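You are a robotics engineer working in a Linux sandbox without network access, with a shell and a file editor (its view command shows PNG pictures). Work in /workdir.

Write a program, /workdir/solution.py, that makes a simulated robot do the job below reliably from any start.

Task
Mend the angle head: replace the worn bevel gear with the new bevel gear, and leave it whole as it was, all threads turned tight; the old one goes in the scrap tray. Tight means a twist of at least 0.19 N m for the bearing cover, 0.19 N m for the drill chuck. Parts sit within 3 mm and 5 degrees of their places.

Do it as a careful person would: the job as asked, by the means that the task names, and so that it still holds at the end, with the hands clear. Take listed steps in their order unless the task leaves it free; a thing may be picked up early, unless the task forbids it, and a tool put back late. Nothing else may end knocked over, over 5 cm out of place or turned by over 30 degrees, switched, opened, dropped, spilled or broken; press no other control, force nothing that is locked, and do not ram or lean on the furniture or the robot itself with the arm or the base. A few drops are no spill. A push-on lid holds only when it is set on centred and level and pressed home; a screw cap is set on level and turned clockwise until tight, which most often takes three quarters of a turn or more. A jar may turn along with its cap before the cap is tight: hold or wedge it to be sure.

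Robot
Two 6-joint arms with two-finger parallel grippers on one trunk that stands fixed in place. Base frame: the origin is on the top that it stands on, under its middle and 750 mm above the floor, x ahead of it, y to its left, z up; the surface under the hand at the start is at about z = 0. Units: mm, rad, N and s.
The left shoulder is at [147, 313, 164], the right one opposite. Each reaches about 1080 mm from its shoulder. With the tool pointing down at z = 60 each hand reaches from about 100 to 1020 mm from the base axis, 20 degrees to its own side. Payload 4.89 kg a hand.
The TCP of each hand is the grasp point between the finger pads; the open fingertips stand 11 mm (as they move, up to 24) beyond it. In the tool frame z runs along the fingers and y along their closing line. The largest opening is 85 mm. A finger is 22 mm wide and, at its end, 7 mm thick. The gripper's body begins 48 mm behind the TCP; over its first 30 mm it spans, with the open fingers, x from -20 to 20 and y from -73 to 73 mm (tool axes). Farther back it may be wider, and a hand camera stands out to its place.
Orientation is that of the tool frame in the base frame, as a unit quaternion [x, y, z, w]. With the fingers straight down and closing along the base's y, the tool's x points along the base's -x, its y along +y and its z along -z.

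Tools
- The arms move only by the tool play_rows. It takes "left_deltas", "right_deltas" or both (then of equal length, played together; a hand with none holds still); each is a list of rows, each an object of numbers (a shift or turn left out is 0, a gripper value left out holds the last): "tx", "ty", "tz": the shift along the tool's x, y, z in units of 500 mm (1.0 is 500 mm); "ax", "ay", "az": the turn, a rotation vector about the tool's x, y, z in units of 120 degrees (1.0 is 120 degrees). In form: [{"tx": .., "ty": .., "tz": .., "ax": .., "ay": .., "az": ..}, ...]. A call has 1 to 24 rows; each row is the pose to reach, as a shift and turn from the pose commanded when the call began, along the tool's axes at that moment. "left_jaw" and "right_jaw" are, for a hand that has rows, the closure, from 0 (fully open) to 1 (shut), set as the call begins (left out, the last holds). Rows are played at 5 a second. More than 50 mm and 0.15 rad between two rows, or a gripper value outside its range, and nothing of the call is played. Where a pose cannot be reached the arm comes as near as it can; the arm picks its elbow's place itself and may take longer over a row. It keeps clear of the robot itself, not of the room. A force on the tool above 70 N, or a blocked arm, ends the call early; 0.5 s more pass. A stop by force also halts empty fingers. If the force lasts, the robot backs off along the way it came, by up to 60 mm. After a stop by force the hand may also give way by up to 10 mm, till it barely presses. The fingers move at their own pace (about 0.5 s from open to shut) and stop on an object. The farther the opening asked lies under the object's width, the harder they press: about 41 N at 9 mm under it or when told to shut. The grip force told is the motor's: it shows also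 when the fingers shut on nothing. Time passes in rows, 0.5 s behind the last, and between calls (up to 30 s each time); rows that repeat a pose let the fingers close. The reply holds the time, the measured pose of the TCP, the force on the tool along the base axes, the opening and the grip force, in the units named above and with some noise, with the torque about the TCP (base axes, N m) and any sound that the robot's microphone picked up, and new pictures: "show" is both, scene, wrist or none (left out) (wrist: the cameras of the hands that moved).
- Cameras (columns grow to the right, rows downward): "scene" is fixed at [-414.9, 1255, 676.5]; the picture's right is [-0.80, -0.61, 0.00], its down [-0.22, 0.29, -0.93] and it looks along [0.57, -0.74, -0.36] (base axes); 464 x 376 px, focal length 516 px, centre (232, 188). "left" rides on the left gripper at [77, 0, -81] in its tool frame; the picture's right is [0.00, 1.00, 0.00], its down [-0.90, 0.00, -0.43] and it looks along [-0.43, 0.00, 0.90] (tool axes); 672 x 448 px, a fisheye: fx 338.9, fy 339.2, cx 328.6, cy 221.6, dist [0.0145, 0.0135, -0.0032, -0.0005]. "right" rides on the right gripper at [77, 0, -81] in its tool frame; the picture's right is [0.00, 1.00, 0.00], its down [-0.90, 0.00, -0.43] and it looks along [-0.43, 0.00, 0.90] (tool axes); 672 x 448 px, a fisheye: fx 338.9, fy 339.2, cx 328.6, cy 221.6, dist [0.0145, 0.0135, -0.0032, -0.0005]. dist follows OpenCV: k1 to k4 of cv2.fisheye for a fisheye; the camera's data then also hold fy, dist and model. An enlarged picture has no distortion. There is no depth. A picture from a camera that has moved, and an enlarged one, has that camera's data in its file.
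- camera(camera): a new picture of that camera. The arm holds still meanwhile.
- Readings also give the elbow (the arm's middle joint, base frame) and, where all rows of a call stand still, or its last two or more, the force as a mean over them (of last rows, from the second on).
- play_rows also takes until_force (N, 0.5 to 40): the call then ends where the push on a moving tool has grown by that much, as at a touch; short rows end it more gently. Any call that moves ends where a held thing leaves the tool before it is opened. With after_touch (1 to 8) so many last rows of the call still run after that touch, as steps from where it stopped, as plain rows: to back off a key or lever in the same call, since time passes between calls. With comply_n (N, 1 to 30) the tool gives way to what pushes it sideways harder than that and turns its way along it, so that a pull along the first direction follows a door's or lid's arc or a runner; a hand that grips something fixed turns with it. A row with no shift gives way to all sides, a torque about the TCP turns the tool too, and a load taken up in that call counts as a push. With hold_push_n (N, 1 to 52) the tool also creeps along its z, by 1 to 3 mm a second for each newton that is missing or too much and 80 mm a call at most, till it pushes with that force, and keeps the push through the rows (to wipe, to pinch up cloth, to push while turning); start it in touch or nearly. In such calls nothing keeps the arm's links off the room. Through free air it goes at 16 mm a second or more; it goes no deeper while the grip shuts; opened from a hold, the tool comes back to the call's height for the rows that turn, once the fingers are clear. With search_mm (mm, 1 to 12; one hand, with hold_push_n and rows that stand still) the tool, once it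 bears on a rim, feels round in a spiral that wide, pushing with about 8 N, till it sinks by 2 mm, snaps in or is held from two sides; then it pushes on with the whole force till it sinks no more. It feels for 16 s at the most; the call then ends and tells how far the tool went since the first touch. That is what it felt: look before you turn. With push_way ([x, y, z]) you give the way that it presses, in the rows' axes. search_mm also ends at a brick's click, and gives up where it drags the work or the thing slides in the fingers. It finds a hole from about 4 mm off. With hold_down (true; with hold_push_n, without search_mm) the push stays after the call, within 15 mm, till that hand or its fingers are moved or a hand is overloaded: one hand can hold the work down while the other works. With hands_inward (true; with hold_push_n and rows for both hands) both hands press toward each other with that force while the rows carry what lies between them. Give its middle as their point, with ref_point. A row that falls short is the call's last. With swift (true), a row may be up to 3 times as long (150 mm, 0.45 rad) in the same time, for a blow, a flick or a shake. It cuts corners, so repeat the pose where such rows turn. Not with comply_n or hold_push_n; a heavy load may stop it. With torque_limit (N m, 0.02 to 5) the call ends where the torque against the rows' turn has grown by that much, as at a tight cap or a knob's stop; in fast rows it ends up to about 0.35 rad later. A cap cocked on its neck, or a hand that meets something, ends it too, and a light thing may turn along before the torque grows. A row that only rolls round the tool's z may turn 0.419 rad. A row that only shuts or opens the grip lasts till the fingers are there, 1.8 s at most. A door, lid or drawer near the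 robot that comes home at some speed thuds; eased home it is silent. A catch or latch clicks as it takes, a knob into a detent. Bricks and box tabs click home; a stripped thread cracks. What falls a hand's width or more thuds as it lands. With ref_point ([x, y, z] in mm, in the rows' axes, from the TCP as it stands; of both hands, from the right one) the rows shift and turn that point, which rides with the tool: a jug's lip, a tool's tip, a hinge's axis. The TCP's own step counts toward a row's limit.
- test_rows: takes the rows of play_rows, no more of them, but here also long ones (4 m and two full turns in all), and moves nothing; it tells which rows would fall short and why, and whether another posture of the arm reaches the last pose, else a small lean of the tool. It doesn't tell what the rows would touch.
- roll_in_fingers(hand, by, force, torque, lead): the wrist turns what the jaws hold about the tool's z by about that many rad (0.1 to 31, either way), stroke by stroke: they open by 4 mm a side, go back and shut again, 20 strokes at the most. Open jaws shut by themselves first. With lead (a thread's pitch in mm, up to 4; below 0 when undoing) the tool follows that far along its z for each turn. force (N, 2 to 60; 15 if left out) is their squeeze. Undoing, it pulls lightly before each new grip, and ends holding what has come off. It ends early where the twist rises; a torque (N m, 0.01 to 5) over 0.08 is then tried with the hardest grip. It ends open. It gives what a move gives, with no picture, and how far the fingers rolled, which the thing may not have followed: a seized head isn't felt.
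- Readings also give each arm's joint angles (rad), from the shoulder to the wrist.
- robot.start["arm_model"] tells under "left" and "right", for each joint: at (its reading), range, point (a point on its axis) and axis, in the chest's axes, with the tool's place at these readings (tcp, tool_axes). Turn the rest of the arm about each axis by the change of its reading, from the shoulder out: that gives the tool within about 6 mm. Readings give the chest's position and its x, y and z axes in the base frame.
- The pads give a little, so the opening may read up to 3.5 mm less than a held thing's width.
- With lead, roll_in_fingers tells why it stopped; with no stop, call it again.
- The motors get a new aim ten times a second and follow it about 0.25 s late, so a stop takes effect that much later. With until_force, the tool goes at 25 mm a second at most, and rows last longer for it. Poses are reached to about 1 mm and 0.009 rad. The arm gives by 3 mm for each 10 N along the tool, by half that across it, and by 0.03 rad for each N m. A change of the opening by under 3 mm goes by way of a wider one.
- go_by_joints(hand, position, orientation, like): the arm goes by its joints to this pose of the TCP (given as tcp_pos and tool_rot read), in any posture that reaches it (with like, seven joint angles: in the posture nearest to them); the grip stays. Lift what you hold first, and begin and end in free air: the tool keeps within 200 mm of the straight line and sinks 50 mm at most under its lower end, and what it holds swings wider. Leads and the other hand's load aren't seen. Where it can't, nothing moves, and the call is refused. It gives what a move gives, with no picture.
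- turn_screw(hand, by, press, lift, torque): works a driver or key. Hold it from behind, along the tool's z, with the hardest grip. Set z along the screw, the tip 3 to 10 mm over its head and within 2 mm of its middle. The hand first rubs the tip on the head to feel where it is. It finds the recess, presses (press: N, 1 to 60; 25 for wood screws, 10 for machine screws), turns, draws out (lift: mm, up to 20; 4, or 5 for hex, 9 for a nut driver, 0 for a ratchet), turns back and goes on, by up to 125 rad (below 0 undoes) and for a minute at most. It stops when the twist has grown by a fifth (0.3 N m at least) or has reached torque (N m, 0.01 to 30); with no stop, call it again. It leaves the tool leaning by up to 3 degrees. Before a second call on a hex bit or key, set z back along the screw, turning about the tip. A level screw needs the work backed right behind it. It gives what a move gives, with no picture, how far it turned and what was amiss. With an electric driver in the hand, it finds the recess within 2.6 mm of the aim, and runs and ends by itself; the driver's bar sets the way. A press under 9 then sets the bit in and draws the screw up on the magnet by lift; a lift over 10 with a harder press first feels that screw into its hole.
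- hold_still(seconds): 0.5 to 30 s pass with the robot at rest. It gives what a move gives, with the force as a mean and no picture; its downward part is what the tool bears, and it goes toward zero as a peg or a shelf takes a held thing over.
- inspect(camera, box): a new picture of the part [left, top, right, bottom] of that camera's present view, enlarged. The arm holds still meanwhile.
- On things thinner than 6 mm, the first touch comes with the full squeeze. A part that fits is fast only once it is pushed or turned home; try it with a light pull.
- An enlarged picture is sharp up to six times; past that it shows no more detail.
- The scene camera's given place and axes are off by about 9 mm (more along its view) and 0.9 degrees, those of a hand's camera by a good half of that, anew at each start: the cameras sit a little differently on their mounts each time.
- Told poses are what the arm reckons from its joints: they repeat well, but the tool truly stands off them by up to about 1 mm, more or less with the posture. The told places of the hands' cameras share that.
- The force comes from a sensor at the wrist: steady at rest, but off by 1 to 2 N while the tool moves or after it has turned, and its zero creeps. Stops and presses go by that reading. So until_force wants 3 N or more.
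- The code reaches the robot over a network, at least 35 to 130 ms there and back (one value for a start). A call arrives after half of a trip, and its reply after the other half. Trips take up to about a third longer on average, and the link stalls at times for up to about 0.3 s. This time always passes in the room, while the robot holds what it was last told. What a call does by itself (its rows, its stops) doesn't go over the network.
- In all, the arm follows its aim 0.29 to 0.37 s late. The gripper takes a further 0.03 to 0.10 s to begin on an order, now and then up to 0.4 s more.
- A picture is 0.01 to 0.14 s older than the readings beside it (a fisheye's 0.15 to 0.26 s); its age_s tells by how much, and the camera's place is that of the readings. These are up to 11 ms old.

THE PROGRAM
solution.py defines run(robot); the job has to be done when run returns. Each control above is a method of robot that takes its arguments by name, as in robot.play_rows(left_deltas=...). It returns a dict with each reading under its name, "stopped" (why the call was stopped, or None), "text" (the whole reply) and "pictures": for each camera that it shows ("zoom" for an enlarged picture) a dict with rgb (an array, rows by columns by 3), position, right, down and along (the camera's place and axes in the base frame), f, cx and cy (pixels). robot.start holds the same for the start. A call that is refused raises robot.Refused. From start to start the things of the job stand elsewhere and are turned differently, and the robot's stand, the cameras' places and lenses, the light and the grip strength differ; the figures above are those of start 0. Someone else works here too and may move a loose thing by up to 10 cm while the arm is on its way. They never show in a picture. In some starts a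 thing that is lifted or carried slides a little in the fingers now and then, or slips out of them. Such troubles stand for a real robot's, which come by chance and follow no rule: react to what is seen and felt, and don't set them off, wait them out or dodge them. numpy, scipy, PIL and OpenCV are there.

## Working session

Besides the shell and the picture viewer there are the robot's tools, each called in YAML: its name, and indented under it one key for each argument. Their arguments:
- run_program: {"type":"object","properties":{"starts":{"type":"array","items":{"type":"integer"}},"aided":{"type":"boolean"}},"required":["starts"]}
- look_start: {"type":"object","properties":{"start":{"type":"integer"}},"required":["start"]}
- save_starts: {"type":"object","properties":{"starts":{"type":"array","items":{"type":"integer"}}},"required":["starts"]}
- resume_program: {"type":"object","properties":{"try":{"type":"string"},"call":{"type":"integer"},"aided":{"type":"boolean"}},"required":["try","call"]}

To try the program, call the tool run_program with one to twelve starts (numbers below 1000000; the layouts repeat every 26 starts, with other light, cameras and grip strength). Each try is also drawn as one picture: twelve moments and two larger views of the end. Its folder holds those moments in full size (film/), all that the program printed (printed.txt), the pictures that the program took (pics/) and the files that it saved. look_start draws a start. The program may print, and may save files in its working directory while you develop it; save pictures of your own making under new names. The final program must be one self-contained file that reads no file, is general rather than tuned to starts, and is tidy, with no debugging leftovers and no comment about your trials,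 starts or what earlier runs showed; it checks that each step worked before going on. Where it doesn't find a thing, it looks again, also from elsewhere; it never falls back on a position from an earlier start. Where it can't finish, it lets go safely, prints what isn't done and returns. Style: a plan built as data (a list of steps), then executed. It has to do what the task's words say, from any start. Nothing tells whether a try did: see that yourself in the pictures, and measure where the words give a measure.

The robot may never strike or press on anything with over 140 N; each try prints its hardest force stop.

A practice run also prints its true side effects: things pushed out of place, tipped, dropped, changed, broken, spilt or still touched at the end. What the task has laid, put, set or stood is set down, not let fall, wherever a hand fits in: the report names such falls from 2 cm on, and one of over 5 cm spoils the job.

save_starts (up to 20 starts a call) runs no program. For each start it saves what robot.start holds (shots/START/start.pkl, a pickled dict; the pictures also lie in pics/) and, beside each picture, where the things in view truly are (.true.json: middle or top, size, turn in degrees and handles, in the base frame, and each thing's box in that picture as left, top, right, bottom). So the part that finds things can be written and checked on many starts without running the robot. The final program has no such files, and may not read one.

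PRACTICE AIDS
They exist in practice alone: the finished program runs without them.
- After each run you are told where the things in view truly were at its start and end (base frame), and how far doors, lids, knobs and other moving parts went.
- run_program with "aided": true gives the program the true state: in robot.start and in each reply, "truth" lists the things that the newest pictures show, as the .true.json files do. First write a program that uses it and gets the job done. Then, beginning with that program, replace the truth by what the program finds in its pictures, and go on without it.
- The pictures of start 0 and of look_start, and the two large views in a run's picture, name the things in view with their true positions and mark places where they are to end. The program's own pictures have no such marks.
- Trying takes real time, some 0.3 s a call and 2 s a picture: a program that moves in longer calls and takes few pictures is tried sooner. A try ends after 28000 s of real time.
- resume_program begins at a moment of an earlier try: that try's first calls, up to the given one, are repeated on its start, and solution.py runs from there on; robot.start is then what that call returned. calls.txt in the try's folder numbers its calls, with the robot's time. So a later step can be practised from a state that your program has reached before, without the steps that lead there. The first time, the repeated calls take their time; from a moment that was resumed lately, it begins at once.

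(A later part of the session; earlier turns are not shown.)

run_program:
  starts: [0,14,23,15,5,21]
  aided: true

```text
start 0: the program ran to its end; ended at 492 s after 350 calls; force stops 0; side effects: none; picture: runs/014_start0/film.png
truly, at the start (base frame, mm): new bevel gear middle [216.0, 324.0, 12.0], turned 1.0 degrees; bearing cover middle [222.0, 460.0, 66.0], turned -90.0 degrees; drill chuck middle [222.0, 460.0, 116.0], turned -90.0 degrees; head scrap top [222.0, 70.0, 4.0], turned -92.0 degrees; leaflet middle [465.0, 378.0, 133.0], turned -94.0 degrees
truly, at the end (base frame, mm): new bevel gear middle [36.0, 223.0, 12.0], turned 13.0 degrees; ball bearing middle [225.0, 208.0, 6.0], turned -120.0 degrees; bearing cover middle [148.0, 264.0, 21.0], turned -99.0 degrees; drill chuck middle [288.0, 271.0, 28.0], turned -106.0 degrees; worn bevel gear middle [221.0, 54.0, 16.0], turned -120.0 degrees; head scrap top [222.0, 70.0, 4.0], turned -92.0 degrees; leaflet middle [465.0, 378.0, 133.0], turned -94.0 degrees; scrap tray middle [222.0, 70.0, 14.0], turned -92.0 degrees
Setback in 'put the new bevel gear on the spindle': stopped in row 3 (right hand): it sank and bears again, or
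Setback in 'put the new bevel gear on the spindle': there is no clear way for the hand
Setback in 'put the new bevel gear on the spindle': there is no clear way for the hand
Not done: put the new bevel gear on the spindle; put the ball bearing on the spindle; put the bearing cover on the spind

start 14: the program ran to its end; ended at 26 s after 28 calls; force stops 0; side effects: none; picture: runs/014_start14/film.png
truly, at the start (base frame, mm): new bevel gear middle [203.0, 316.0, 12.0], turned -1.0 degrees; bearing cover middle [222.0, 510.0, 66.0], turned -90.0 degrees; drill chuck middle [222.0, 510.0, 116.0], turned -90.0 degrees; head scrap top [286.0, 216.0, 4.0], turned 8.0 degrees; scrap tray middle [286.0, 216.0, 14.0], turned 8.0 degrees; leaflet middle [470.0, 629.0, 133.0], turned -94.0 degrees
truly, at the end (base frame, mm): new bevel gear middle [203.0, 316.0, 12.0], turned -1.0 degrees; bearing cover middle [222.0, 510.0, 66.0], turned -90.0 degrees; drill chuck middle [222.0, 510.0, 116.0], turned -90.0 degrees; head scrap top [286.0, 216.0, 4.0], turned 8.0 degrees; scrap tray middle [286.0, 216.0, 14.0], turned 8.0 degrees
Setback in 'measure where the spindle stands': there is no clear way for the hand
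Setback in 'measure where the spindle stands': there is no clear way for the hand
Setback in 'measure where the spindle stands': there is no clear way for the hand
Not done: measure where the spindle stands; find the new bevel gear; take the drill chuck off and stand it aside; take t

start 23: the program ran to its end; ended at 402 s after 279 calls; force stops 0; side effects: none; picture: runs/014_start23/film.png
truly, at the start (base frame, mm): new bevel gear middle [244.0, 574.0, 12.0], turned 117.0 degrees; bearing cover middle [222.0, 460.0, 66.0], turned -90.0 degrees; drill chuck middle [222.0, 460.0, 116.0], turned -90.0 degrees; head scrap top [222.0, 70.0, 4.0], turned -92.0 degrees; leaflet middle [540.0, 489.0, 133.0], turned -96.0 degrees; scrap tray middle [222.0, 70.0, 14.0], turned -92.0 degrees
truly, at the end (base frame, mm): new bevel gear middle [222.0, 460.0, 58.0], turned 174.0 degrees; ball bearing middle [345.0, 318.0, 6.0], turned -126.0 degrees; bearing cover middle [180.0, 288.0, 21.0], turned -70.0 degrees; drill chuck middle [258.0, 330.0, 28.0], turned -95.0 degrees; worn bevel gear middle [222.0, 80.0, 16.0], turned -125.0 degrees; head scrap top [222.0, 70.0, 4.0], turned -92.0 degrees; scrap tray middle [222.0, 70.0, 14.0], turned -92.0 degrees
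Setback in 'put the ball bearing on the spindle': the hand can't get a useful hold of the ball bearing
Setback in 'put the ball bearing on the spindle': the hand can't get a useful hold of the ball bearing
Setback in 'put the ball bearing on the spindle': the hand can't get a useful hold of the ball bearing
Not done: put the ball bearing on the spindle; put the bearing cover on the spindle; screw the bearing cover tight; put

start 15: the program ran to its end; ended at 158 s after 103 calls; force stops 0; side effects: none; picture: runs/014_start15/film.png
truly, at the start (base frame, mm): new bevel gear middle [263.0, 362.0, 12.0], turned -150.0 degrees; bearing cover middle [222.0, 460.0, 66.0], turned -90.0 degrees; drill chuck middle [222.0, 460.0, 116.0], turned -90.0 degrees; head scrap top [100.0, 281.0, 4.0], turned -82.0 degrees; wiring chart middle [511.0, -460.0, 163.0], turned -90.0 degrees
truly, at the end (base frame, mm): new bevel gear middle [263.0, 362.0, 12.0], turned -150.0 degrees; bearing cover middle [222.0, 460.0, 66.0], turned -90.0 degrees; drill chuck middle [222.0, 282.0, 28.0], turned -93.0 degrees; head scrap top [100.0, 281.0, 4.0], turned -82.0 degrees; leaflet middle [454.0, 435.0, 133.0], turned -87.0 degrees; scrap tray middle [100.0, 281.0, 14.0], turned -82.0 degrees
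Setback in 'take the bearing cover off and stand it aside': the hand has no room to turn the bearing cover
Setback in 'take the bearing cover off and stand it aside': the hand has no room to turn the bearing cover
Setback in 'take the bearing cover off and stand it aside': the hand has no room to turn the bearing cover
Not done: take the bearing cover off and stand it aside; take the ball bearing off and stand it aside; have the worn bev

start 5: the program ran to its end; ended at 407 s after 267 calls; force stops 0; side effects: none; picture: runs/014_start5/film.png
truly, at the start (base frame, mm): new bevel gear middle [261.0, 153.0, 12.0], turned 180.0 degrees; bearing cover middle [222.0, 360.0, 66.0], turned -90.0 degrees; drill chuck middle [222.0, 360.0, 116.0], turned -90.0 degrees; head scrap top [120.0, 137.0, 4.0], turned -85.0 degrees; leaflet middle [490.0, 418.0, 133.0], turned -83.0 degrees
truly, at the end (base frame, mm): new bevel gear middle [222.0, 360.0, 58.0], turned -162.0 degrees; ball bearing middle [222.0, 225.0, 6.0], turned -105.0 degrees; bearing cover middle [132.0, 264.0, 21.0], turned -5.0 degrees; drill chuck middle [327.0, 216.0, 28.0], turned 35.0 degrees; worn bevel gear middle [120.0, 123.0, 16.0], turned -74.0 degrees; head scrap top [120.0, 137.0, 4.0], turned -85.0 degrees; scrap tray middle [120.0, 137.0, 14.0], turned -85.0 degrees; leaflet middle [490.0, 418.0, 133.0], turned -83.0 degrees
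Setback in 'put the ball bearing on the spindle': the hand can't get a useful hold of the ball bearing
Setback in 'put the ball bearing on the spindle': the hand can't get a useful hold of the ball bearing
Setback in 'put the ball bearing on the spindle': the hand can't get a useful hold of the ball bearing
Not done: put the ball bearing on the spindle; put the bearing cover on the spindle; screw the bearing cover tight; put

start 21: the program ran to its end; ended at 810 s after 541 calls; force stops 0; side effects: none; picture: runs/014_start21/film.png
truly, at the start (base frame, mm): new bevel gear middle [213.0, 152.0, 12.0], turned 26.0 degrees; bearing cover middle [222.0, 410.0, 66.0], turned -90.0 degrees; drill chuck middle [222.0, 410.0, 116.0], turned -90.0 degrees; head scrap top [112.0, 171.0, 4.0], turned 87.0 degrees
truly, at the end (base frame, mm): new bevel gear middle [222.0, 410.0, 58.0], turned 36.0 degrees; bearing cover middle [222.0, 410.0, 66.0], turned -40.0 degrees; drill chuck middle [222.0, 410.0, 116.0], turned -140.0 degrees; worn bevel gear middle [107.0, 154.0, 16.0], turned -66.0 degrees; head scrap top [112.0, 171.0, 4.0], turned 87.0 degrees; scrap tray middle [112.0, 171.0, 14.0], turned 87.0 degrees; leaflet middle [511.0, 412.0, 133.0], turned -109.0 degrees
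Setback in 'take the ball bearing off and stand it aside': there is no clear way for the hand
The bearing cover is tight at 0.29 N m.
The drill chuck is tight at 0.33 N m.
Done: the new gear is in, the head is closed tight and the worn gear is in the tray.
```

```bash
cd /workdir; ls; wc -l src/*; ls runs | tail -20; cat dev/build.sh
```

```text
dev
pics
runs
shots
solution.py
src
start0
view
   76 src/10_geom.py
  103 src/15_robot.py
  114 src/20_shape.py
  233 src/30_vision.py
  197 src/40_bench.py
  135 src/50_arm.py
   82 src/55_turn.py
  401 src/60_job.py
   50 src/70_plan.py
 1391 total
011_start20
011_start47
011_start5
011_start9
012_start12
012_start2
012_start20
012_start21
012_start5
012_start9
013_start0
013_start14
013_start15
013_start23
014_start0
014_start14
014_start15
014_start21
014_start23
014_start5
#!/bin/bash
# build.sh [extra files]: solution + harness + extras;  build.sh clean: the solution alone
cd /workdir
if [ "$1" = clean ]; then cat src/*.py > solution.py; else cat src/*.py dev/harness.py "$@" > solution.py; fi
python3 -m py_compile solution.py && wc -l solution.py; rm -rf __pycache__
```

```bash
cd /workdir; cat src/10_geom.py src/15_robot.py src/20_shape.py
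```

```text
"""Mend the angle head: swap the worn bevel gear for the new one and close the head again.

The left arm is folded out of the way and the right arm does the work. Its hand camera finds
the parts by colour and measures them by fitting their outlines. The job is the list PLAN at
the end of this file; every step checks its own result and is tried again after a setback.
"""
import functools
import itertools
import math
from dataclasses import dataclass

import cv2
import numpy as np
from scipy import ndimage
from scipy.optimize import least_squares
from scipy.spatial.transform import Rotation


class Setback(Exception):
    """A step went wrong in a way that a fresh look and another go may mend."""


# ---------------------------------------------------------------------------- poses (4 x 4, mm)

def frame(axes=np.eye(3), origin=(0, 0, 0)):
    pose = np.eye(4)
    pose[:3, :3], pose[:3, 3] = axes, origin
    return pose


def shift(x=0.0, y=0.0, z=0.0):
    return frame(origin=(x, y, z))


def turn(x=0.0, y=0.0, z=0.0):
    return frame(cv2.Rodrigues(np.array([x, y, z], float))[0])


def nudge(six):
    return shift(*six[:3]) @ turn(*six[3:])


def inverse(pose):
    return frame(pose[:3, :3].T, -pose[:3, 3] @ pose[:3, :3])


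def carry(pose, points):
    return np.asarray(points, float) @ pose[:3, :3].T + pose[:3, 3]


def about(point, motion):
    """The motion, made round a point instead of round the origin."""
    return shift(*point) @ motion @ shift(*-np.asarray(point, float))


def rotvec(pose):
    return Rotation.from_matrix(pose[:3, :3]).as_rotvec()


def lean(pose):
    """Angle between the pose's z and straight up."""
    return math.acos(np.clip(pose[2, 2], -1, 1))


def gap(a, b):
    return float(np.linalg.norm(np.subtract(a, b)))


def unit(vectors):
    return vectors / (np.linalg.norm(vectors, axis=-1, keepdims=True) + 1e-12)


def wrap(angle):
    return (angle + math.pi) % math.tau - math.pi


# ---------------------------------------------------------------------------- the right arm's build

UPPER_ARM, FOREARM, SIDESTEP, WRIST_LINK, HAND_LENGTH = 425, 392, 133, 100, 242
SHOULDER, LEFT_BASE = np.array([60.0, -420.0, 164.0]), np.array([60.0, 420.0])
FULL_STRETCH, EASY_STRETCH, FULL_ROLL = 814, 802, 2.95
PAD = 11                         # half the width of a finger
PALM = ((-20, 20), (-63, 63), (-90, -48))
GRIPPER_BODY = ((-38, 38), (-40, 40), (-200, -75))
CAMERA_BODY = ((38, 98), (-23, 23), (-120, -72))


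def stance(point, heading, tilt):
    """The hand pointing down with its camera toward the heading, then leant to that side."""
    return shift(*point) @ turn(z=heading) @ turn(x=math.pi) @ turn(y=-tilt)


def fingertip(opening):
    """How far the fingertips stand beyond the TCP."""
    return float(np.interp(opening, [0, 21, 30, 42, 56, 70, 85], [24, 23.8, 23.3, 22, 19.6, 16, 11]))


def finger_boxes(opening):
    """Ranges along the tool's x, y and z of boxes that hold the fingers."""
    tip, half = fingertip(opening), opening / 2
    one = [((-PAD, PAD), (half, half + 8), (tip - 38, tip)),
           ((-PAD, PAD), (half + 7, half + 14), (tip - 45, tip - 16)),
           ((-19, 19), (half + 3, half + 31), (tip - 75, tip - 42))]
    return one + [(x, (-y[1], -y[0]), z) for x, y, z in one]


@functools.lru_cache
def hand_skin(opening):
    """Points all over the fingers, the gripper's body and the camera, in the tool's frame."""
    boxes = finger_boxes(opening) + [PALM, GRIPPER_BODY, CAMERA_BODY]
    points = []
    for box in boxes:
        spacing = 9 if box[2][1] > -60 else 16
        axes = [np.linspace(a, b, 1 + math.ceil((b - a) / spacing)) for a, b in box]
        grid = np.array(list(itertools.product(*axes)))
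        points.append(grid[(grid[..., None] == np.array(box)).any((1, 2))])
    return np.vstack(points)


class Posture:
    """Where the arm's joints are for given TCP points and finger directions (any number)."""

    def __init__(self, point, along):
        self.knuckle = point - HAND_LENGTH * along
        x, y, _ = (self.knuckle - SHOULDER).T
        swing = np.arctan2(y, x) - np.arcsin(np.minimum(SIDESTEP / np.hypot(x, y), 1))
        self.side = np.stack([-np.sin(swing), np.cos(swing), 0 * swing], -1)
        self.link = unit(np.cross(self.side, along))
        self.across = np.cross(along, self.link)
        self.wrist = self.knuckle + WRIST_LINK * self.link - SIDESTEP * self.side
        self.stretch = np.linalg.norm(self.wrist - SHOULDER, axis=-1)

    @classmethod
    def of(cls, poses):
        posture = cls(poses[..., :3, 3], poses[..., :3, 2])
        posture.roll = np.arctan2(np.sum(poses[..., :3, 0] * posture.across, -1),
                                  np.sum(poses[..., :3, 0] * posture.link, -1))
        posture.possible = ((posture.stretch < FULL_STRETCH) & (posture.stretch > 250)
                            & (np.abs(posture.roll) < FULL_ROLL)
                            & (np.abs(np.sum(poses[..., :3, 2] * posture.side, -1)) < 0.8))
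        return posture

    def skin(self):
        """Points on the undersides of the wrist, the forearm and the elbow."""
        line, stretch = unit(self.wrist - SHOULDER), self.stretch[:, None]
        ahead = (stretch ** 2 + UPPER_ARM ** 2 - FOREARM ** 2) / (2 * stretch)
        elbow = (SHOULDER + ahead * line
                 + np.sqrt(np.maximum(UPPER_ARM ** 2 - ahead ** 2, 0)) * np.cross(line, self.side))
        balls = [self.knuckle, self.knuckle + WRIST_LINK * self.link, self.wrist + 65 * self.side,
                 elbow + 150 * self.side] + list(np.linspace(self.wrist, elbow, 6))
        ball = 58 * unit(np.array(list(itertools.product((-1, 0, 1), (-1, 0, 1), (-1, 0)))))
        return (np.stack(balls, 1)[:, :, None] + ball).reshape(len(elbow), -1, 3)


def eased(pose):
    """The pose, leant about its TCP just so far that the arm reaches it with ease."""
    for _ in range(45):
        posture = Posture.of(pose)
        if posture.stretch < EASY_STRETCH:
            break
        pose = about(pose[:3, 3], turn(*-0.02 * posture.side)) @ pose
    return pose


def between(start, end, stride, swing=0.125):
    """Poses from start (left out) to end, in a straight line and within the last joint's range."""
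    first, last = Posture.of(start).roll, Posture.of(end).roll
    count = max(1, math.ceil(gap(start[:3, 3], end[:3, 3]) / stride), int(abs(last - first) / swing))
    while True:
        poses = np.linspace(start, end, count + 1)
        along, roll = unit(poses[:, :3, 2]), np.linspace(first, last, count + 1)[:, None]
        posture = Posture(poses[:, :3, 3], along)
        camera_side = np.cos(roll) * posture.link + np.sin(roll) * posture.across
        poses[:, :3, :3] = np.stack([camera_side, np.cross(along, camera_side), along], -1)
        if np.linalg.norm(np.diff(poses[:, :3, :3], axis=0), axis=(1, 2)).max() < swing * math.sqrt(2):
            return poses[1:]
        count += 1


# ---------------------------------------------------------------------------- the parts

class Shape:
    """A solid of revolution. Each (radius, height, coloured) ends one band of its surface."""

    def __init__(self, colour, profile):
        self.colour = colour
        self.r, self.z, coloured = np.array(profile, float).T
        self.z = self.z + 1e-3 * np.arange(len(self.z))
        self.coloured = coloured[1:] > 0
        self.radius, self.height = self.r.max(), self.z.max()
        self.middle = np.array([0, 0, self.height / 2])
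        self.skin = self.rings(self.r, self.z, 16)[0]

    @staticmethod
    def rings(radii, heights, count):
        """Points and tangents of circles round the axis."""
        angle = np.tile(np.arange(count) * math.tau / count, len(radii))
        r, z = np.repeat(radii, count), np.repeat(heights, count)
        return (np.c_[r * np.cos(angle), r * np.sin(angle), z],
                np.c_[-np.sin(angle), np.cos(angle), 0 * z])

    def cast(self, eye, rays):
        """For unit rays from the eye: whether each meets a coloured band first, and how far off."""
        slope = np.diff(self.r) / np.diff(self.z)
        at_eye = self.r[:-1] + slope * (eye[2] - self.z[:-1])
        dz = rays[:, 2:]
        a = 1 - dz ** 2 * (1 + slope ** 2)
        b = rays[:, :2] @ eye[:2, None] - at_eye * slope * dz
        square = b * b - a * (eye[:2] @ eye[:2] - at_eye ** 2)
        reach = np.full(a.shape, np.inf)
        for sign in (-1, 1):
            t = (-b + sign * np.sqrt(np.abs(square))) / (a + 1e-12)
            z = eye[2] + t * dz
            hit = (square >= 0) & ((z - self.z[:-1]) * (z - self.z[1:]) <= 0)
            reach = np.minimum(reach, np.where(hit, t, np.inf))
        nearest = reach.min(1)
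        return self.coloured[reach.argmin(1)] & np.isfinite(nearest), nearest

    def outline(self, eye):
        """Points that bound the coloured area as the eye sees it, and their outward directions."""
        points, tangents = self.rings(self.r, self.z, 90)
        dr, dz = np.diff(self.r), np.diff(self.z)
        band = np.repeat(np.arange(len(dz)), np.abs(dz).astype(int))
        share = (np.arange(len(band)) * 0.618) % 1
        r, z = self.r[band] + share * dr[band], self.z[band] + share * dz[band]
        cosine = (r + (eye[2] - z) * dr[band] / dz[band]) / (np.hypot(*eye[:2]) + 1e-9)
        for side in (-1, 1):
            angle = math.atan2(eye[1], eye[0]) + side * np.arccos(np.clip(cosine, -1, 1))
            c, s = np.cos(angle), np.sin(angle)
            points = np.r_[points, np.c_[r * c, r * s, z]]
            tangents = np.r_[tangents, np.c_[dr[band] * c, dr[band] * s, dz[band]]]
        sight = points - eye
        across = unit(np.cross(sight, tangents))
        (one, near_one), (other, near_other) = (
            self.cast(eye, unit(sight + side * across)) for side in (0.06, -0.06))
        in_front = np.minimum(near_one, near_other) > np.linalg.norm(sight, axis=1) - 3
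        keep = (one != other) & in_front
        return points[keep], (across * np.where(one, -1, 1)[:, None])[keep]


@dataclass(frozen=True)
class Grip:
    """A way to hold a part across its axis."""
    width: float
    height: float                # where on the axis the pads bear
    bite: float                  # how far the fingertips reach past that point
    floor: float = -math.inf     # the fingers must stay above this height of the part

    def hand(self, slant):
        """The hand's pose in the part's frame, with the fingers slanted off the axis."""
        aside = float(np.clip(15 * slant, -5, 5)) if self.floor > 0 else 0.0
        corner = self.bite * math.cos(slant) + (PAD - abs(aside)) * abs(math.sin(slant))
        return (shift(z=max(self.height, self.floor + corner)) @ stance((0, 0, 0), 0, slant)
                @ shift(-aside, 0, self.bite - fingertip(self.width)))


@dataclass(frozen=True, eq=False)
class Part:
    name: str
    shape: Shape
    grips: tuple                 # the first is the one for work on the spindle
    seat: float                  # height of its foot in the closed head
    rests: tuple                 # the leans at which it can lie
    rights: float                # let go at a lean under this, it settles on its foot
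    pitch: float = 0.0
    thread: float = 0.0          # how far it rises till it is off its thread


GEAR_PROFILE = [(5.5, 0, 1), (12.5, 0, 1), (20.4, 7, 1), (20.7, 10, 1), (10.75, 10.5, 1),
                (10.75, 23, 1), (5.5, 23, 1), (5.5, 0, 0)]
CHUCK_PROFILE = [(0, 0, 0), (16, 0, 0), (16, 12.7, 0), (17.9, 13.3, 1), (18.8, 17.2, 1),
                 (18.8, 32.7, 1), (17.9, 35.5, 1), (15.9, 42.2, 1), (12.5, 42.2, 1),
                 (8.2, 50.2, 0), (4.5, 50.2, 0), (4, 54.7, 0), (0, 54.7, 0)]
COVER_PROFILE = [(0, 0, 1), (27.7, 0, 1), (27.85, 13, 1), (19.7, 19.9, 1), (19.85, 39.5, 1),
                 (18.15, 41.5, 1), (5.5, 41.5, 1), (5.5, 1, 0), (0, 1, 0)]
BEARING_PROFILE = [(0, 0, 0), (7.8, 0, 0), (12.4, 0, 1), (15, 0, 0), (15, 12, 0), (12.4, 12.3, 0),
                   (7.8, 12.3, 1), (0, 12, 0)]
GEAR_GRIPS = (Grip(21.5, 16, 4, floor=12.3), Grip(41, 8.5, 6))

CHUCK = Part("drill chuck", Shape("black", CHUCK_PROFILE), (Grip(37, 25, 11),),
             seat=89, rests=(0, math.pi / 2), rights=0.2, pitch=1.0, thread=4.0)
COVER = Part("bearing cover", Shape("blue", COVER_PROFILE),
             (Grip(40, 28, 8, floor=21), Grip(55.5, 7, 10)),
             seat=45, rests=(0, 1.86, math.pi), rights=0.6, pitch=1.5, thread=5.0)
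BEARING = Part("ball bearing", Shape("red", BEARING_PROFILE), (Grip(30, 5, 4, floor=1.8),),
               seat=69, rests=(0, math.pi / 2), rights=0.9)
WORN_GEAR = Part("worn bevel gear", Shape("rust", GEAR_PROFILE), GEAR_GRIPS,
                 seat=46, rests=(0, 2.22, math.pi), rights=1.25)
NEW_GEAR = Part("new bevel gear", Shape("brass", GEAR_PROFILE), GEAR_GRIPS,
                seat=46, rests=(0, 2.22, math.pi), rights=1.25)
SPINDLE_TOP = 100
```

```bash
cd /workdir; cat src/30_vision.py src/40_bench.py
```

```text
# ---------------------------------------------------------------------------- seeing

def ramp(values, low, high):
    return np.clip((values - low) / (high - low), 0, 1)


def colour_shares(level):
    """How much each pixel looks like each colour of the job, from its logarithmic levels."""
    warm, yellow = level[..., 0] - level[..., 1], level[..., 1] - level[..., 2]
    shares = {
        "red": ramp(np.minimum(warm - yellow, warm), 0.2, 0.6),
        "green": ramp(np.minimum(-warm, 2.4 * yellow), 0.15, 0.35),
        "blue": ramp(np.minimum(-yellow, 0.03 - warm), 0.07, 0.2),
        "brass": ramp(np.minimum(yellow - warm, 0.35 + 1.5 * warm), 0.15, 0.5),
        "rust": ramp(np.minimum(warm, yellow), 0.1, 0.3) * ramp(np.abs(warm - yellow), 0.45, 0.25),
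    }
    shares["plain"] = np.clip(1 - sum(shares.values()), 0, 1)
    shares["black"] = shares["plain"] * ramp(level.max(-1), -0.45, -1.2)
    return shares


class View:
    """A picture of the hand camera, with the bench's colour taken as grey."""

    def __init__(self, picture, mount, grey):
        self.lens = picture
        self.told = frame(np.c_[picture["right"], picture["down"], picture["along"]],
                          picture["position"])
        self.pose = self.told @ mount
        smooth = cv2.GaussianBlur(picture["rgb"].astype(np.float32), (0, 0), 0.8)
        self.level = np.log((smooth + 4) / (grey + 4)).astype(np.float32)
        self.shares = colour_shares(self.level)
        self.clear = np.ones(smooth.shape[:2], np.float32)

    def hide(self, corners):
        """Mark what a solid with these corners covers."""
        cv2.fillConvexPoly(self.clear, cv2.convexHull(self.project(corners).astype(np.int32)), 0)

    def fill_teeth(self, colour, distance):
        """Close the gaps between a gear's teeth, so that its outline is round."""
        size = int(5 * self.lens["f"] / distance) | 1
        disc = cv2.getStructuringElement(cv2.MORPH_ELLIPSE, (size, size))
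        self.shares[colour] = cv2.morphologyEx(self.shares[colour], cv2.MORPH_CLOSE, disc)

    def project(self, points):
        return project(self.lens, self.pose, points)

    def sample(self, image, points):
        """Values of an image of this view at a two-dimensional array of points."""
        return cv2.remap(image, self.project(points).astype(np.float32), None, cv2.INTER_LINEAR)

    def edges(self, shape, pose, reach):
        """Edges within reach of the outline: the outline's points, the normals of the planes
        through the camera that their edges lie in, and how many points were in sight."""
        eye = carry(inverse(pose), self.pose[:3, 3])
        points, outward = shape.outline(eye)
        if not len(points):
            return points, outward, 0
        offsets = np.arange(-reach - 0.6, reach + 0.65, 0.1)
        lines = carry(pose, points[:, None] + outward[:, None] * offsets[:, None])
        blur = max(2.0, 12 * gap(eye, shape.middle) / self.lens["f"])
        fall, step = (-2.5 * blur * ndimage.gaussian_filter1d(self.sample(image, lines), blur, 1, 1)
                      for image in (self.shares[shape.colour], self.level))
        clear = ndimage.minimum_filter1d(self.sample(self.clear, lines), 11) > 0.99
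        strength = clear * (fall + (reach < 3) * 0.6 * np.tanh(np.linalg.norm(step, axis=-1) / 0.6))
        best = np.arange(len(points)), (strength * np.exp(-(offsets / reach) ** 2)).argmax(1)
        in_sight = clear[:, len(offsets) // 2]
        found = in_sight & (strength[best] > 0.2)
        edge = carry(inverse(self.pose), lines[best])
        outward = outward @ (inverse(self.pose) @ pose)[:3, :3].T
        return points[found], unit(np.cross(edge, np.cross(outward, edge)))[found], in_sight.sum()

    def match(self, shape, pose, reach):
        """Slide a part over the bench to where its coloured area matches the picture best.
        Gives the pose and the contrast there between that area and its border."""
        eye, middle = self.pose[:3, 3], carry(pose, shape.middle)
        right = unit(np.cross(self.pose[:3, 1], middle - eye))
        down = unit(np.cross(middle - eye, right))
        steps = np.arange(-40 - reach, 41 + reach)
        screen = middle + steps[:, None, None] * down + steps[:, None] * right
        rays = unit(screen[reach:reach + 81, reach:reach + 81].reshape(-1, 3) - eye) @ pose[:3, :3]
        area = shape.cast(carry(inverse(pose), eye), rays)[0].reshape(81, 81).astype(np.float32)
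        border = cv2.dilate(area, cv2.getStructuringElement(cv2.MORPH_ELLIPSE, (5, 5))) - area
        clear = self.sample(self.clear, screen)
        share = clear * self.sample(self.shares[shape.colour], screen)
        inside, around = (cv2.matchTemplate(share, zone, cv2.TM_CCORR)
                          / np.maximum(cv2.matchTemplate(clear, zone, cv2.TM_CCORR), 0.6 * zone.sum() + 20)
                          for zone in (area, border))
        _, contrast, _, (column, row) = cv2.minMaxLoc(inside - around)
        ray = screen[row + 40, column + 40] - eye
        return shift(*(eye + ray * (middle[2] - eye[2]) / ray[2] - middle)) @ pose, contrast


def project(lens, camera, points):
    seen = carry(inverse(camera), points)
    if "dist" in lens:
        aside = np.hypot(seen[..., :1], seen[..., 1:2]) + 1e-9
        angle = np.minimum(np.arctan2(aside, seen[..., 2:]), 1.5)
        scale = angle * np.polyval([*lens["dist"][::-1], 1], angle ** 2) / aside
    else:
        scale = 1 / np.maximum(seen[..., 2:], 1)
    return seen[..., :2] * scale * [lens["f"], lens.get("fy", lens["f"])] + [lens["cx"], lens["cy"]]


def misfit(edges, part_in_camera):
    points, planes, _ = edges
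    return np.sum(carry(part_in_camera, points) * planes, axis=1)


def solve(residuals, x, scale):
    """Robust least squares that also keeps each unknown near zero, give or take one."""
    for _ in range(4):
        errors = residuals(x)
        slopes = np.array([(residuals(x + step) - errors) * 1e4 for step in np.eye(len(x)) / 1e4])
        weighed = slopes / (1 + (errors / scale) ** 2)
        x = x - np.linalg.solve(weighed @ slopes.T + np.eye(len(x)) / 4, weighed @ errors + x / 4)
    return x


def fit(shape, views, pose, ways, reaches=(4, 2, 1, 0.7)):
    """Refine a part's pose on its outline. Each of the ways is a likely error: a shift and a
    turn, in the part's axes and about its middle. Gives the pose and a score from 0 to 1."""
    def moved(x):
        return pose @ about(shape.middle, nudge(x @ ways))

    def residuals(x):
        placed = moved(x)
        return np.concatenate([misfit(e, inverse(v.pose) @ placed) for e, v in zip(edges, views)])

    x = np.zeros(len(ways))
    for reach in reaches:
        edges = [view.edges(shape, moved(x), reach) for view in views]
        x = solve(residuals, x, reach / 4)
    outlined = np.sum(np.abs(residuals(x)) < 0.45) / max(sum(count for *_, count in edges), 40)
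    contrast = np.mean([view.match(shape, moved(x), 0)[1] for view in views])
    return moved(x), float(outlined * ramp(contrast, 0.05, 0.3))


def calibrate(views, chuck):
    """From views of the closed head and the chuck's rough pose: how the camera truly sits on its
    mount, the chuck's pose, and the share of its outline that fits."""
    spread = np.array([4, 4, 8, 0.01, 0.01, 0.01, 10, 10, 0.03])
    seen = [(CHUCK.shape, np.eye(4)), (COVER.shape, shift(z=COVER.seat - CHUCK.seat))]

    def unknowns(x):
        return nudge((x * spread)[:6]), shift(*(x * spread)[6:]) @ chuck

    def residuals(x):
        mount, pose = unknowns(x)
        return np.concatenate([misfit(e, inverse(view.told @ mount) @ pose @ below)
                               for view, below, e in edges])

    edges = []
    for view in views:
        alone = fit(CHUCK.shape, [view], view.match(CHUCK.shape, chuck, 32)[0], 8 * np.eye(3, 6))[0]
        edges.append((view, np.eye(4), view.edges(CHUCK.shape, alone, 1)))
    x = solve(residuals, np.zeros(9), 10)
    for reach in (2, 1, 0.7):
        mount, pose = unknowns(x)
        for view in views:
            view.pose = view.told @ mount
        edges = [(view, below, view.edges(shape, pose @ below, reach))
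                 for view in views for shape, below in seen]
        x = solve(residuals, x, reach / 4)
    return *unknowns(x), np.sum(np.abs(residuals(x)) < 0.45) / max(sum(e[2] for *_, e in edges), 40)


def best_fit(shape, views, starts, ways):
    """The best fit from any of the starting poses; the first good one will do."""
    best = None, -1.0
    for start, reaches in itertools.product(starts, [(1.5, 0.7), (4, 2, 1, 0.7)]):
        best = max(best, fit(shape, views, start, ways, reaches), key=lambda found: found[1])
        if best[1] > 0.92:
            break
    return best


def leaning(shape, spot, angle, heading, floor=0.0):
    """A part on the floor with its middle over the spot and its axis leaning toward the heading."""
    pose = turn(z=heading) @ turn(y=angle) @ shift(*-shape.middle)
    return shift(*spot[:2], floor - carry(pose, shape.skin)[:, 2].min()) @ pose


def squared(part, pose):
    """The same pose of a round part, with its y level and the bearing's upper face as its top."""
    middle, axis = carry(pose, part.shape.middle), pose[:3, 2]
    if part is BEARING and axis[2] < 0:
        axis = -axis
    return (shift(*middle) @ turn(z=math.atan2(axis[1], axis[0]))
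            @ turn(y=math.acos(np.clip(axis[2], -1, 1))) @ shift(*-part.shape.middle))


def heading_of(pose):
    """Where a squared pose leans to."""
    return math.atan2(-pose[0, 1], pose[1, 1])


def locate(part, views, guess, floor):
    """A loose part's pose in enlarged views (the nearest last), however it lies, and the score."""
    shape, near = part.shape, views[-1]

    def refine(start, resting):
        pose, score = best_fit(shape, views, [start], np.diag([5, 5, 5, 0.2, 0.2, 0]))
        pose = squared(part, pose)
        rest = min(part.rests, key=lambda angle: abs(angle - lean(pose)))
        if resting or abs(rest - lean(pose)) < 0.2:
            level = leaning(shape, carry(pose, shape.middle), rest, heading_of(pose), floor)
            level, level_score = settle(near.match(shape, level, 8)[0])
            if level_score > score - 0.06:
                return level, level_score
        return pose, score - 0.06

    def settle(pose):
        """Fit on the floor: only the place and the heading are free."""
        ways = np.zeros((3, 6))
        ways[:2, :3], ways[2, 3:] = 5 * pose[:2, :3], 0.2 * pose[2, :3]
        pose, score = best_fit(shape, [near], [pose], ways)
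        others = [best_fit(shape, [view], [pose], ways / 4) for view in views[:-1]]
        return pose, min([score] + [s + 0.1 * (2.5 - gap(p[:3, 3], pose[:3, 3])) for p, s in others])

    if lean(guess) < 0.02:
        found = settle(near.match(shape, guess, 45)[0])
        if found[1] > 0.9:
            return found
    spot, starts = carry(guess, shape.middle), [(near.match(shape, guess, 45)[0], False)]
    for angle in {*part.rests, 0.45, 0.9}:
        headings = np.arange(0, math.tau, 0.315) if 0.1 < angle < 3 else [0]
        matches = [near.match(shape, leaning(shape, spot, angle, h, floor), 45) for h in headings]
        matches.sort(key=lambda found: -found[1])
        starts += [(pose, angle in part.rests) for pose, contrast in matches[:4] if contrast > 0.12]
    return max((refine(*start) for start in starts), key=lambda found: found[1])


# ---------------------------------------------------------------------------- the bench

CELL = 3.0
CORNER = np.array([-150.0, -450.0])
GRID = CORNER + CELL * np.stack(np.mgrid[:300, :450], -1)


def layer(z):
    return np.dstack([GRID, np.full(GRID.shape[:2], float(z))])


def away(point):
    """Each cell's distance from a point."""
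    return np.linalg.norm(GRID - np.asarray(point)[:2], axis=-1)


def cell_of(points):
    index = np.rint((np.asarray(points)[..., :2] - CORNER) / CELL).astype(int)
    return np.clip(index[..., 0], 0, GRID.shape[0] - 1), np.clip(index[..., 1], 0, GRID.shape[1] - 1)


def room(free):
    """Each cell's distance from the nearest cell that isn't free."""
    return CELL * cv2.distanceTransform(free.astype(np.uint8), cv2.DIST_L2, 5)


def blurred(plan, radius):
    return cv2.GaussianBlur(plan, (0, 0), radius / CELL)


def largest(mask):
    labels, count = ndimage.label(mask)
    return labels == 1 + np.bincount(labels.ravel())[1:].argmax() if count else mask


def footprint(points):
    mask = np.zeros(GRID.shape[:2], np.uint8)
    cv2.fillConvexPoly(mask, cv2.convexHull(np.column_stack(cell_of(points)[::-1]).astype(np.int32)), 1)
    return mask > 0


class Bench:
    """What stands where, as plans seen from above."""

    def __init__(self):
        self.axis = None                 # of the spindle
        self.tray = self.plate = self.clutter = np.zeros(GRID.shape[:2], bool)
        self.poses = {}                  # where each part was last known to be
        mast = np.where(np.abs(GRID[..., 1]) < 35, 4 * (35 - GRID[..., 0]), 0)
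        self.robot = np.max([mast, 130 * (away((0, 0)) < 70), 600 * (away(LEFT_BASE) < 80)], axis=0)
        self.fixed = self.robot

    @staticmethod
    def guess_axis(views):
        """Where a black chuck stands over a blue cover on a green plate, in all of the views."""
        stack = [("black", CHUCK.seat + 15, 12), ("blue", COVER.seat, 25), ("green", 6, 50)]
        score = np.prod([blurred(view.sample(view.shares[colour] * view.clear, layer(z)), radius)
                         for view in views for colour, z, radius in stack], axis=0)
        if score.max() ** (1 / (3 * len(views))) < 0.12:
            raise Setback("the angle head isn't to be seen")
        return GRID.reshape(-1, 2)[score.argmax()]

    def chart(self, views, axis):
        """Enter the head, and whatever else keeps the bench from being bare in all of the views."""
        def block(heading, back, front, half_width):
            along, aside = np.moveaxis((GRID - axis) @ turn(z=heading)[:2, :2], -1, 0)
            return (back < along) & (along < front) & (np.abs(aside) < half_width)

        green = np.max([view.sample(view.shares["green"], layer(6)) for view in views], axis=0)
        heading = max(np.arange(0, math.tau, 0.05), key=lambda h: green[block(h, -40, 118, 50)].sum())
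        self.axis, self.plate = axis, block(heading, -42, 120, 52)
        head = np.max([8 * self.plate, 6 * block(heading, -34, -6, 77), 6 * block(heading, 84, 112, 77),
                       52 * block(heading, 0, 130, 24), 62 * block(heading, 66, 94, 44),
                       52 * (away(axis) < 30), SPINDLE_TOP * (away(axis) < 6)], axis=0)
        bulk = np.dstack([GRID, np.where(away(axis) < 20, CHUCK.seat + CHUCK.shape.height, head)])[head > 0]
        known, bare = (head > 0) | self.tray, np.zeros(GRID.shape[:2], bool)
        for view in views:
            level, eye = view.sample(view.level, layer(0)), view.pose[:3, 3]
            rough = cv2.morphologyEx(level, cv2.MORPH_GRADIENT, np.ones((3, 3))).mean(-1)
            bare |= ((view.sample(view.clear, layer(0)) > 0.99) & (np.ptp(level, axis=-1) < 0.22)
                     & (rough < 0.1) & (level.mean(-1) > -0.8))
        known |= footprint(np.r_[bulk, eye + (bulk - eye) * eye[2] / (eye[2] - bulk[:, 2:])])
        bare |= room(~known) < 20
        beyond = room(~ndimage.binary_fill_holes(room(~largest(room(bare) > 24)) < 27))
        self.clutter = room(beyond < 32) < 32
        # Cards that lean away from the robot stand beyond the head, so clutter there rises with depth.
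        depth = CELL * np.cumsum(self.clutter & (GRID[..., 0] > GRID[self.plate][:, 0].max()), axis=0)
        self.fixed = np.max([self.robot, head, self.clutter * np.clip(2 * depth, 60, 290)], axis=0)

    def find_tray(self, view):
        """Enter the red tray if the view shows all of it."""
        rim, foot = (view.sample(view.shares["red"], layer(z)) > 0.4 for z in (28, 2))
        cells = GRID[largest(room(ndimage.binary_fill_holes(rim & foot)) > CELL)]
        if len(cells) * CELL ** 2 > 5000:
            middle, size, angle = cv2.minAreaRect(cells.astype(np.float32))
            if 80 < min(size) and 110 < max(size) < 150:
                self.tray = footprint(cv2.boxPoints((middle, np.add(size, 2 * CELL), angle)))
                return True
        return False

    def sightings(self, view, part):
        """Places where a wide view shows a patch of the part's colour and size, the likeliest first."""
        shape = part.shape
        share = view.sample(view.shares[shape.colour] * view.clear, layer(min(shape.height, 20)))
        score = blurred(share, 0.5 * shape.radius) - blurred(share, 1.4 * shape.radius)
        peaks = (score == ndimage.maximum_filter(score, 13)) & (score > 0.1) & (room(self.clutter) < 15)
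        if part in self.poses:
            score = score / (1 + away(self.poses[part][:2, 3]) / 300)
        return list(GRID[peaks][np.argsort(-score[peaks])])

    def floor(self, spot):
        return 4.0 if self.tray[cell_of(spot)] else 8.0 * self.plate[cell_of(spot)]

    def on_spindle(self, part):
        pose = self.poses.get(part)
        return (pose is not None and gap(pose[:2, 3], self.axis) < 4 and lean(pose) < 0.15
                and 30 < pose[2, 3] < SPINDLE_TOP)

    def in_tray(self, part):
        middle = carry(self.poses[part], part.shape.middle)
        return room(self.tray)[cell_of(middle)] > 15 and middle[2] < 28

    def heights(self, without=None):
        """The height of everything but one part."""
        heights = np.maximum(self.fixed, np.where(room(self.tray) > 9, 4, 29 * self.tray))
        for part, pose in self.poses.items():
            if part is not without:
                skin = carry(pose, part.shape.skin)
                heights = np.maximum(heights, skin[:, 2].max() * footprint(skin))
        return heights

    def free_spots(self, part, need, count):
        """Spots with so much bare bench round them, or else the most, the nearest to the head first."""
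        space = room((self.heights(part) == 0) & (away(LEFT_BASE) > 110) & (away((0, 0)) > 110))
        cost = away(self.axis) + 12 * np.maximum(need - space, 0)
        cost[(away(SHOULDER) > 850) | (away(SHOULDER) < 450) | (space < 40)] = np.inf
        return spread_out(cost, count, 45)

    def tray_spots(self, part):
        space = room(self.tray & (self.heights(part) < 10))
        return spread_out(np.where(space > 22, -space, np.inf), 7, 14)


def spread_out(cost, count, distance):
    spots = []
    while len(spots) < count and np.isfinite(cost.min()):
        spots.append(GRID.reshape(-1, 2)[cost.argmin()])
        cost = np.where(away(spots[-1]) < distance, np.inf, cost)
    return spots


class Obstacles:
    """Tests poses of the hand against a plan of heights."""

    def __init__(self, heights):
        self.tight, self.loose = (
            cv2.dilate(heights.astype(np.float32), cv2.getStructuringElement(cv2.MORPH_ELLIPSE, (n, n)))
            for n in (3, 9))

    def headroom(self, poses, opening, load=np.zeros((0, 3))):
        """For each pose, the least height of the arm and its load over what is next to them, and
        over what is a little farther off; minus infinity where the arm can't take the pose."""
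        headroom = np.full((2, len(poses)), -np.inf)
        possible = Posture.of(poses).possible
        if possible.any():
            poses = poses[possible]
            skin = np.r_[hand_skin(round(opening)), load]
            points = np.concatenate([skin @ poses[:, :3, :3].transpose(0, 2, 1) + poses[:, None, :3, 3],
                                     Posture.of(poses).skin()], axis=1)
            cells = cell_of(points)
            headroom[:, possible] = [(points[..., 2] - plan[cells]).min(1)
                                     for plan in (self.tight, self.loose)]
        return headroom

    def holds(self, grip, poses, opening, rise=10.0):
        """For each slant at which a part in one of these poses can be gripped and raised so far:
        a cost and the best pose of the hand."""
        options = []
        for rank, pose in enumerate(poses):
            upright = math.sin(lean(pose)) < 0.1
            spins = [turn(z=a) for a in np.linspace(0, math.tau, 24 if upright else 2, endpoint=False)]
            for slant in range(-175, 181, 5):
                if grip.floor < 0 or abs(slant) <= 105:
                    hands = pose @ np.array(spins) @ grip.hand(math.radians(slant))
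                    options += [(rank, slant, hand) for hand in hands if hand[2, 2] < -0.3]
        if not options:
            return {}
        ranks, slants, hands = map(np.array, zip(*options))
        shut = shift(z=fingertip(grip.width) - fingertip(opening))
        tight, loose = self.headroom(hands @ shut, opening)
        raised = Posture.of(shift(z=rise) @ hands)
        cost = (2 * np.arccos(np.minimum(-hands[:, 2, 2], 1)) + 0.1 * np.abs(raised.roll) + 0.1 * ranks
                + 0.5 * (loose < 1) + 0.03 * np.maximum(raised.stretch - EASY_STRETCH, 0))
        usable = np.flatnonzero((tight > 1) & raised.possible)
        return {slants[i]: (cost[i], hands[i]) for i in usable[np.argsort(-cost[usable])]}
```

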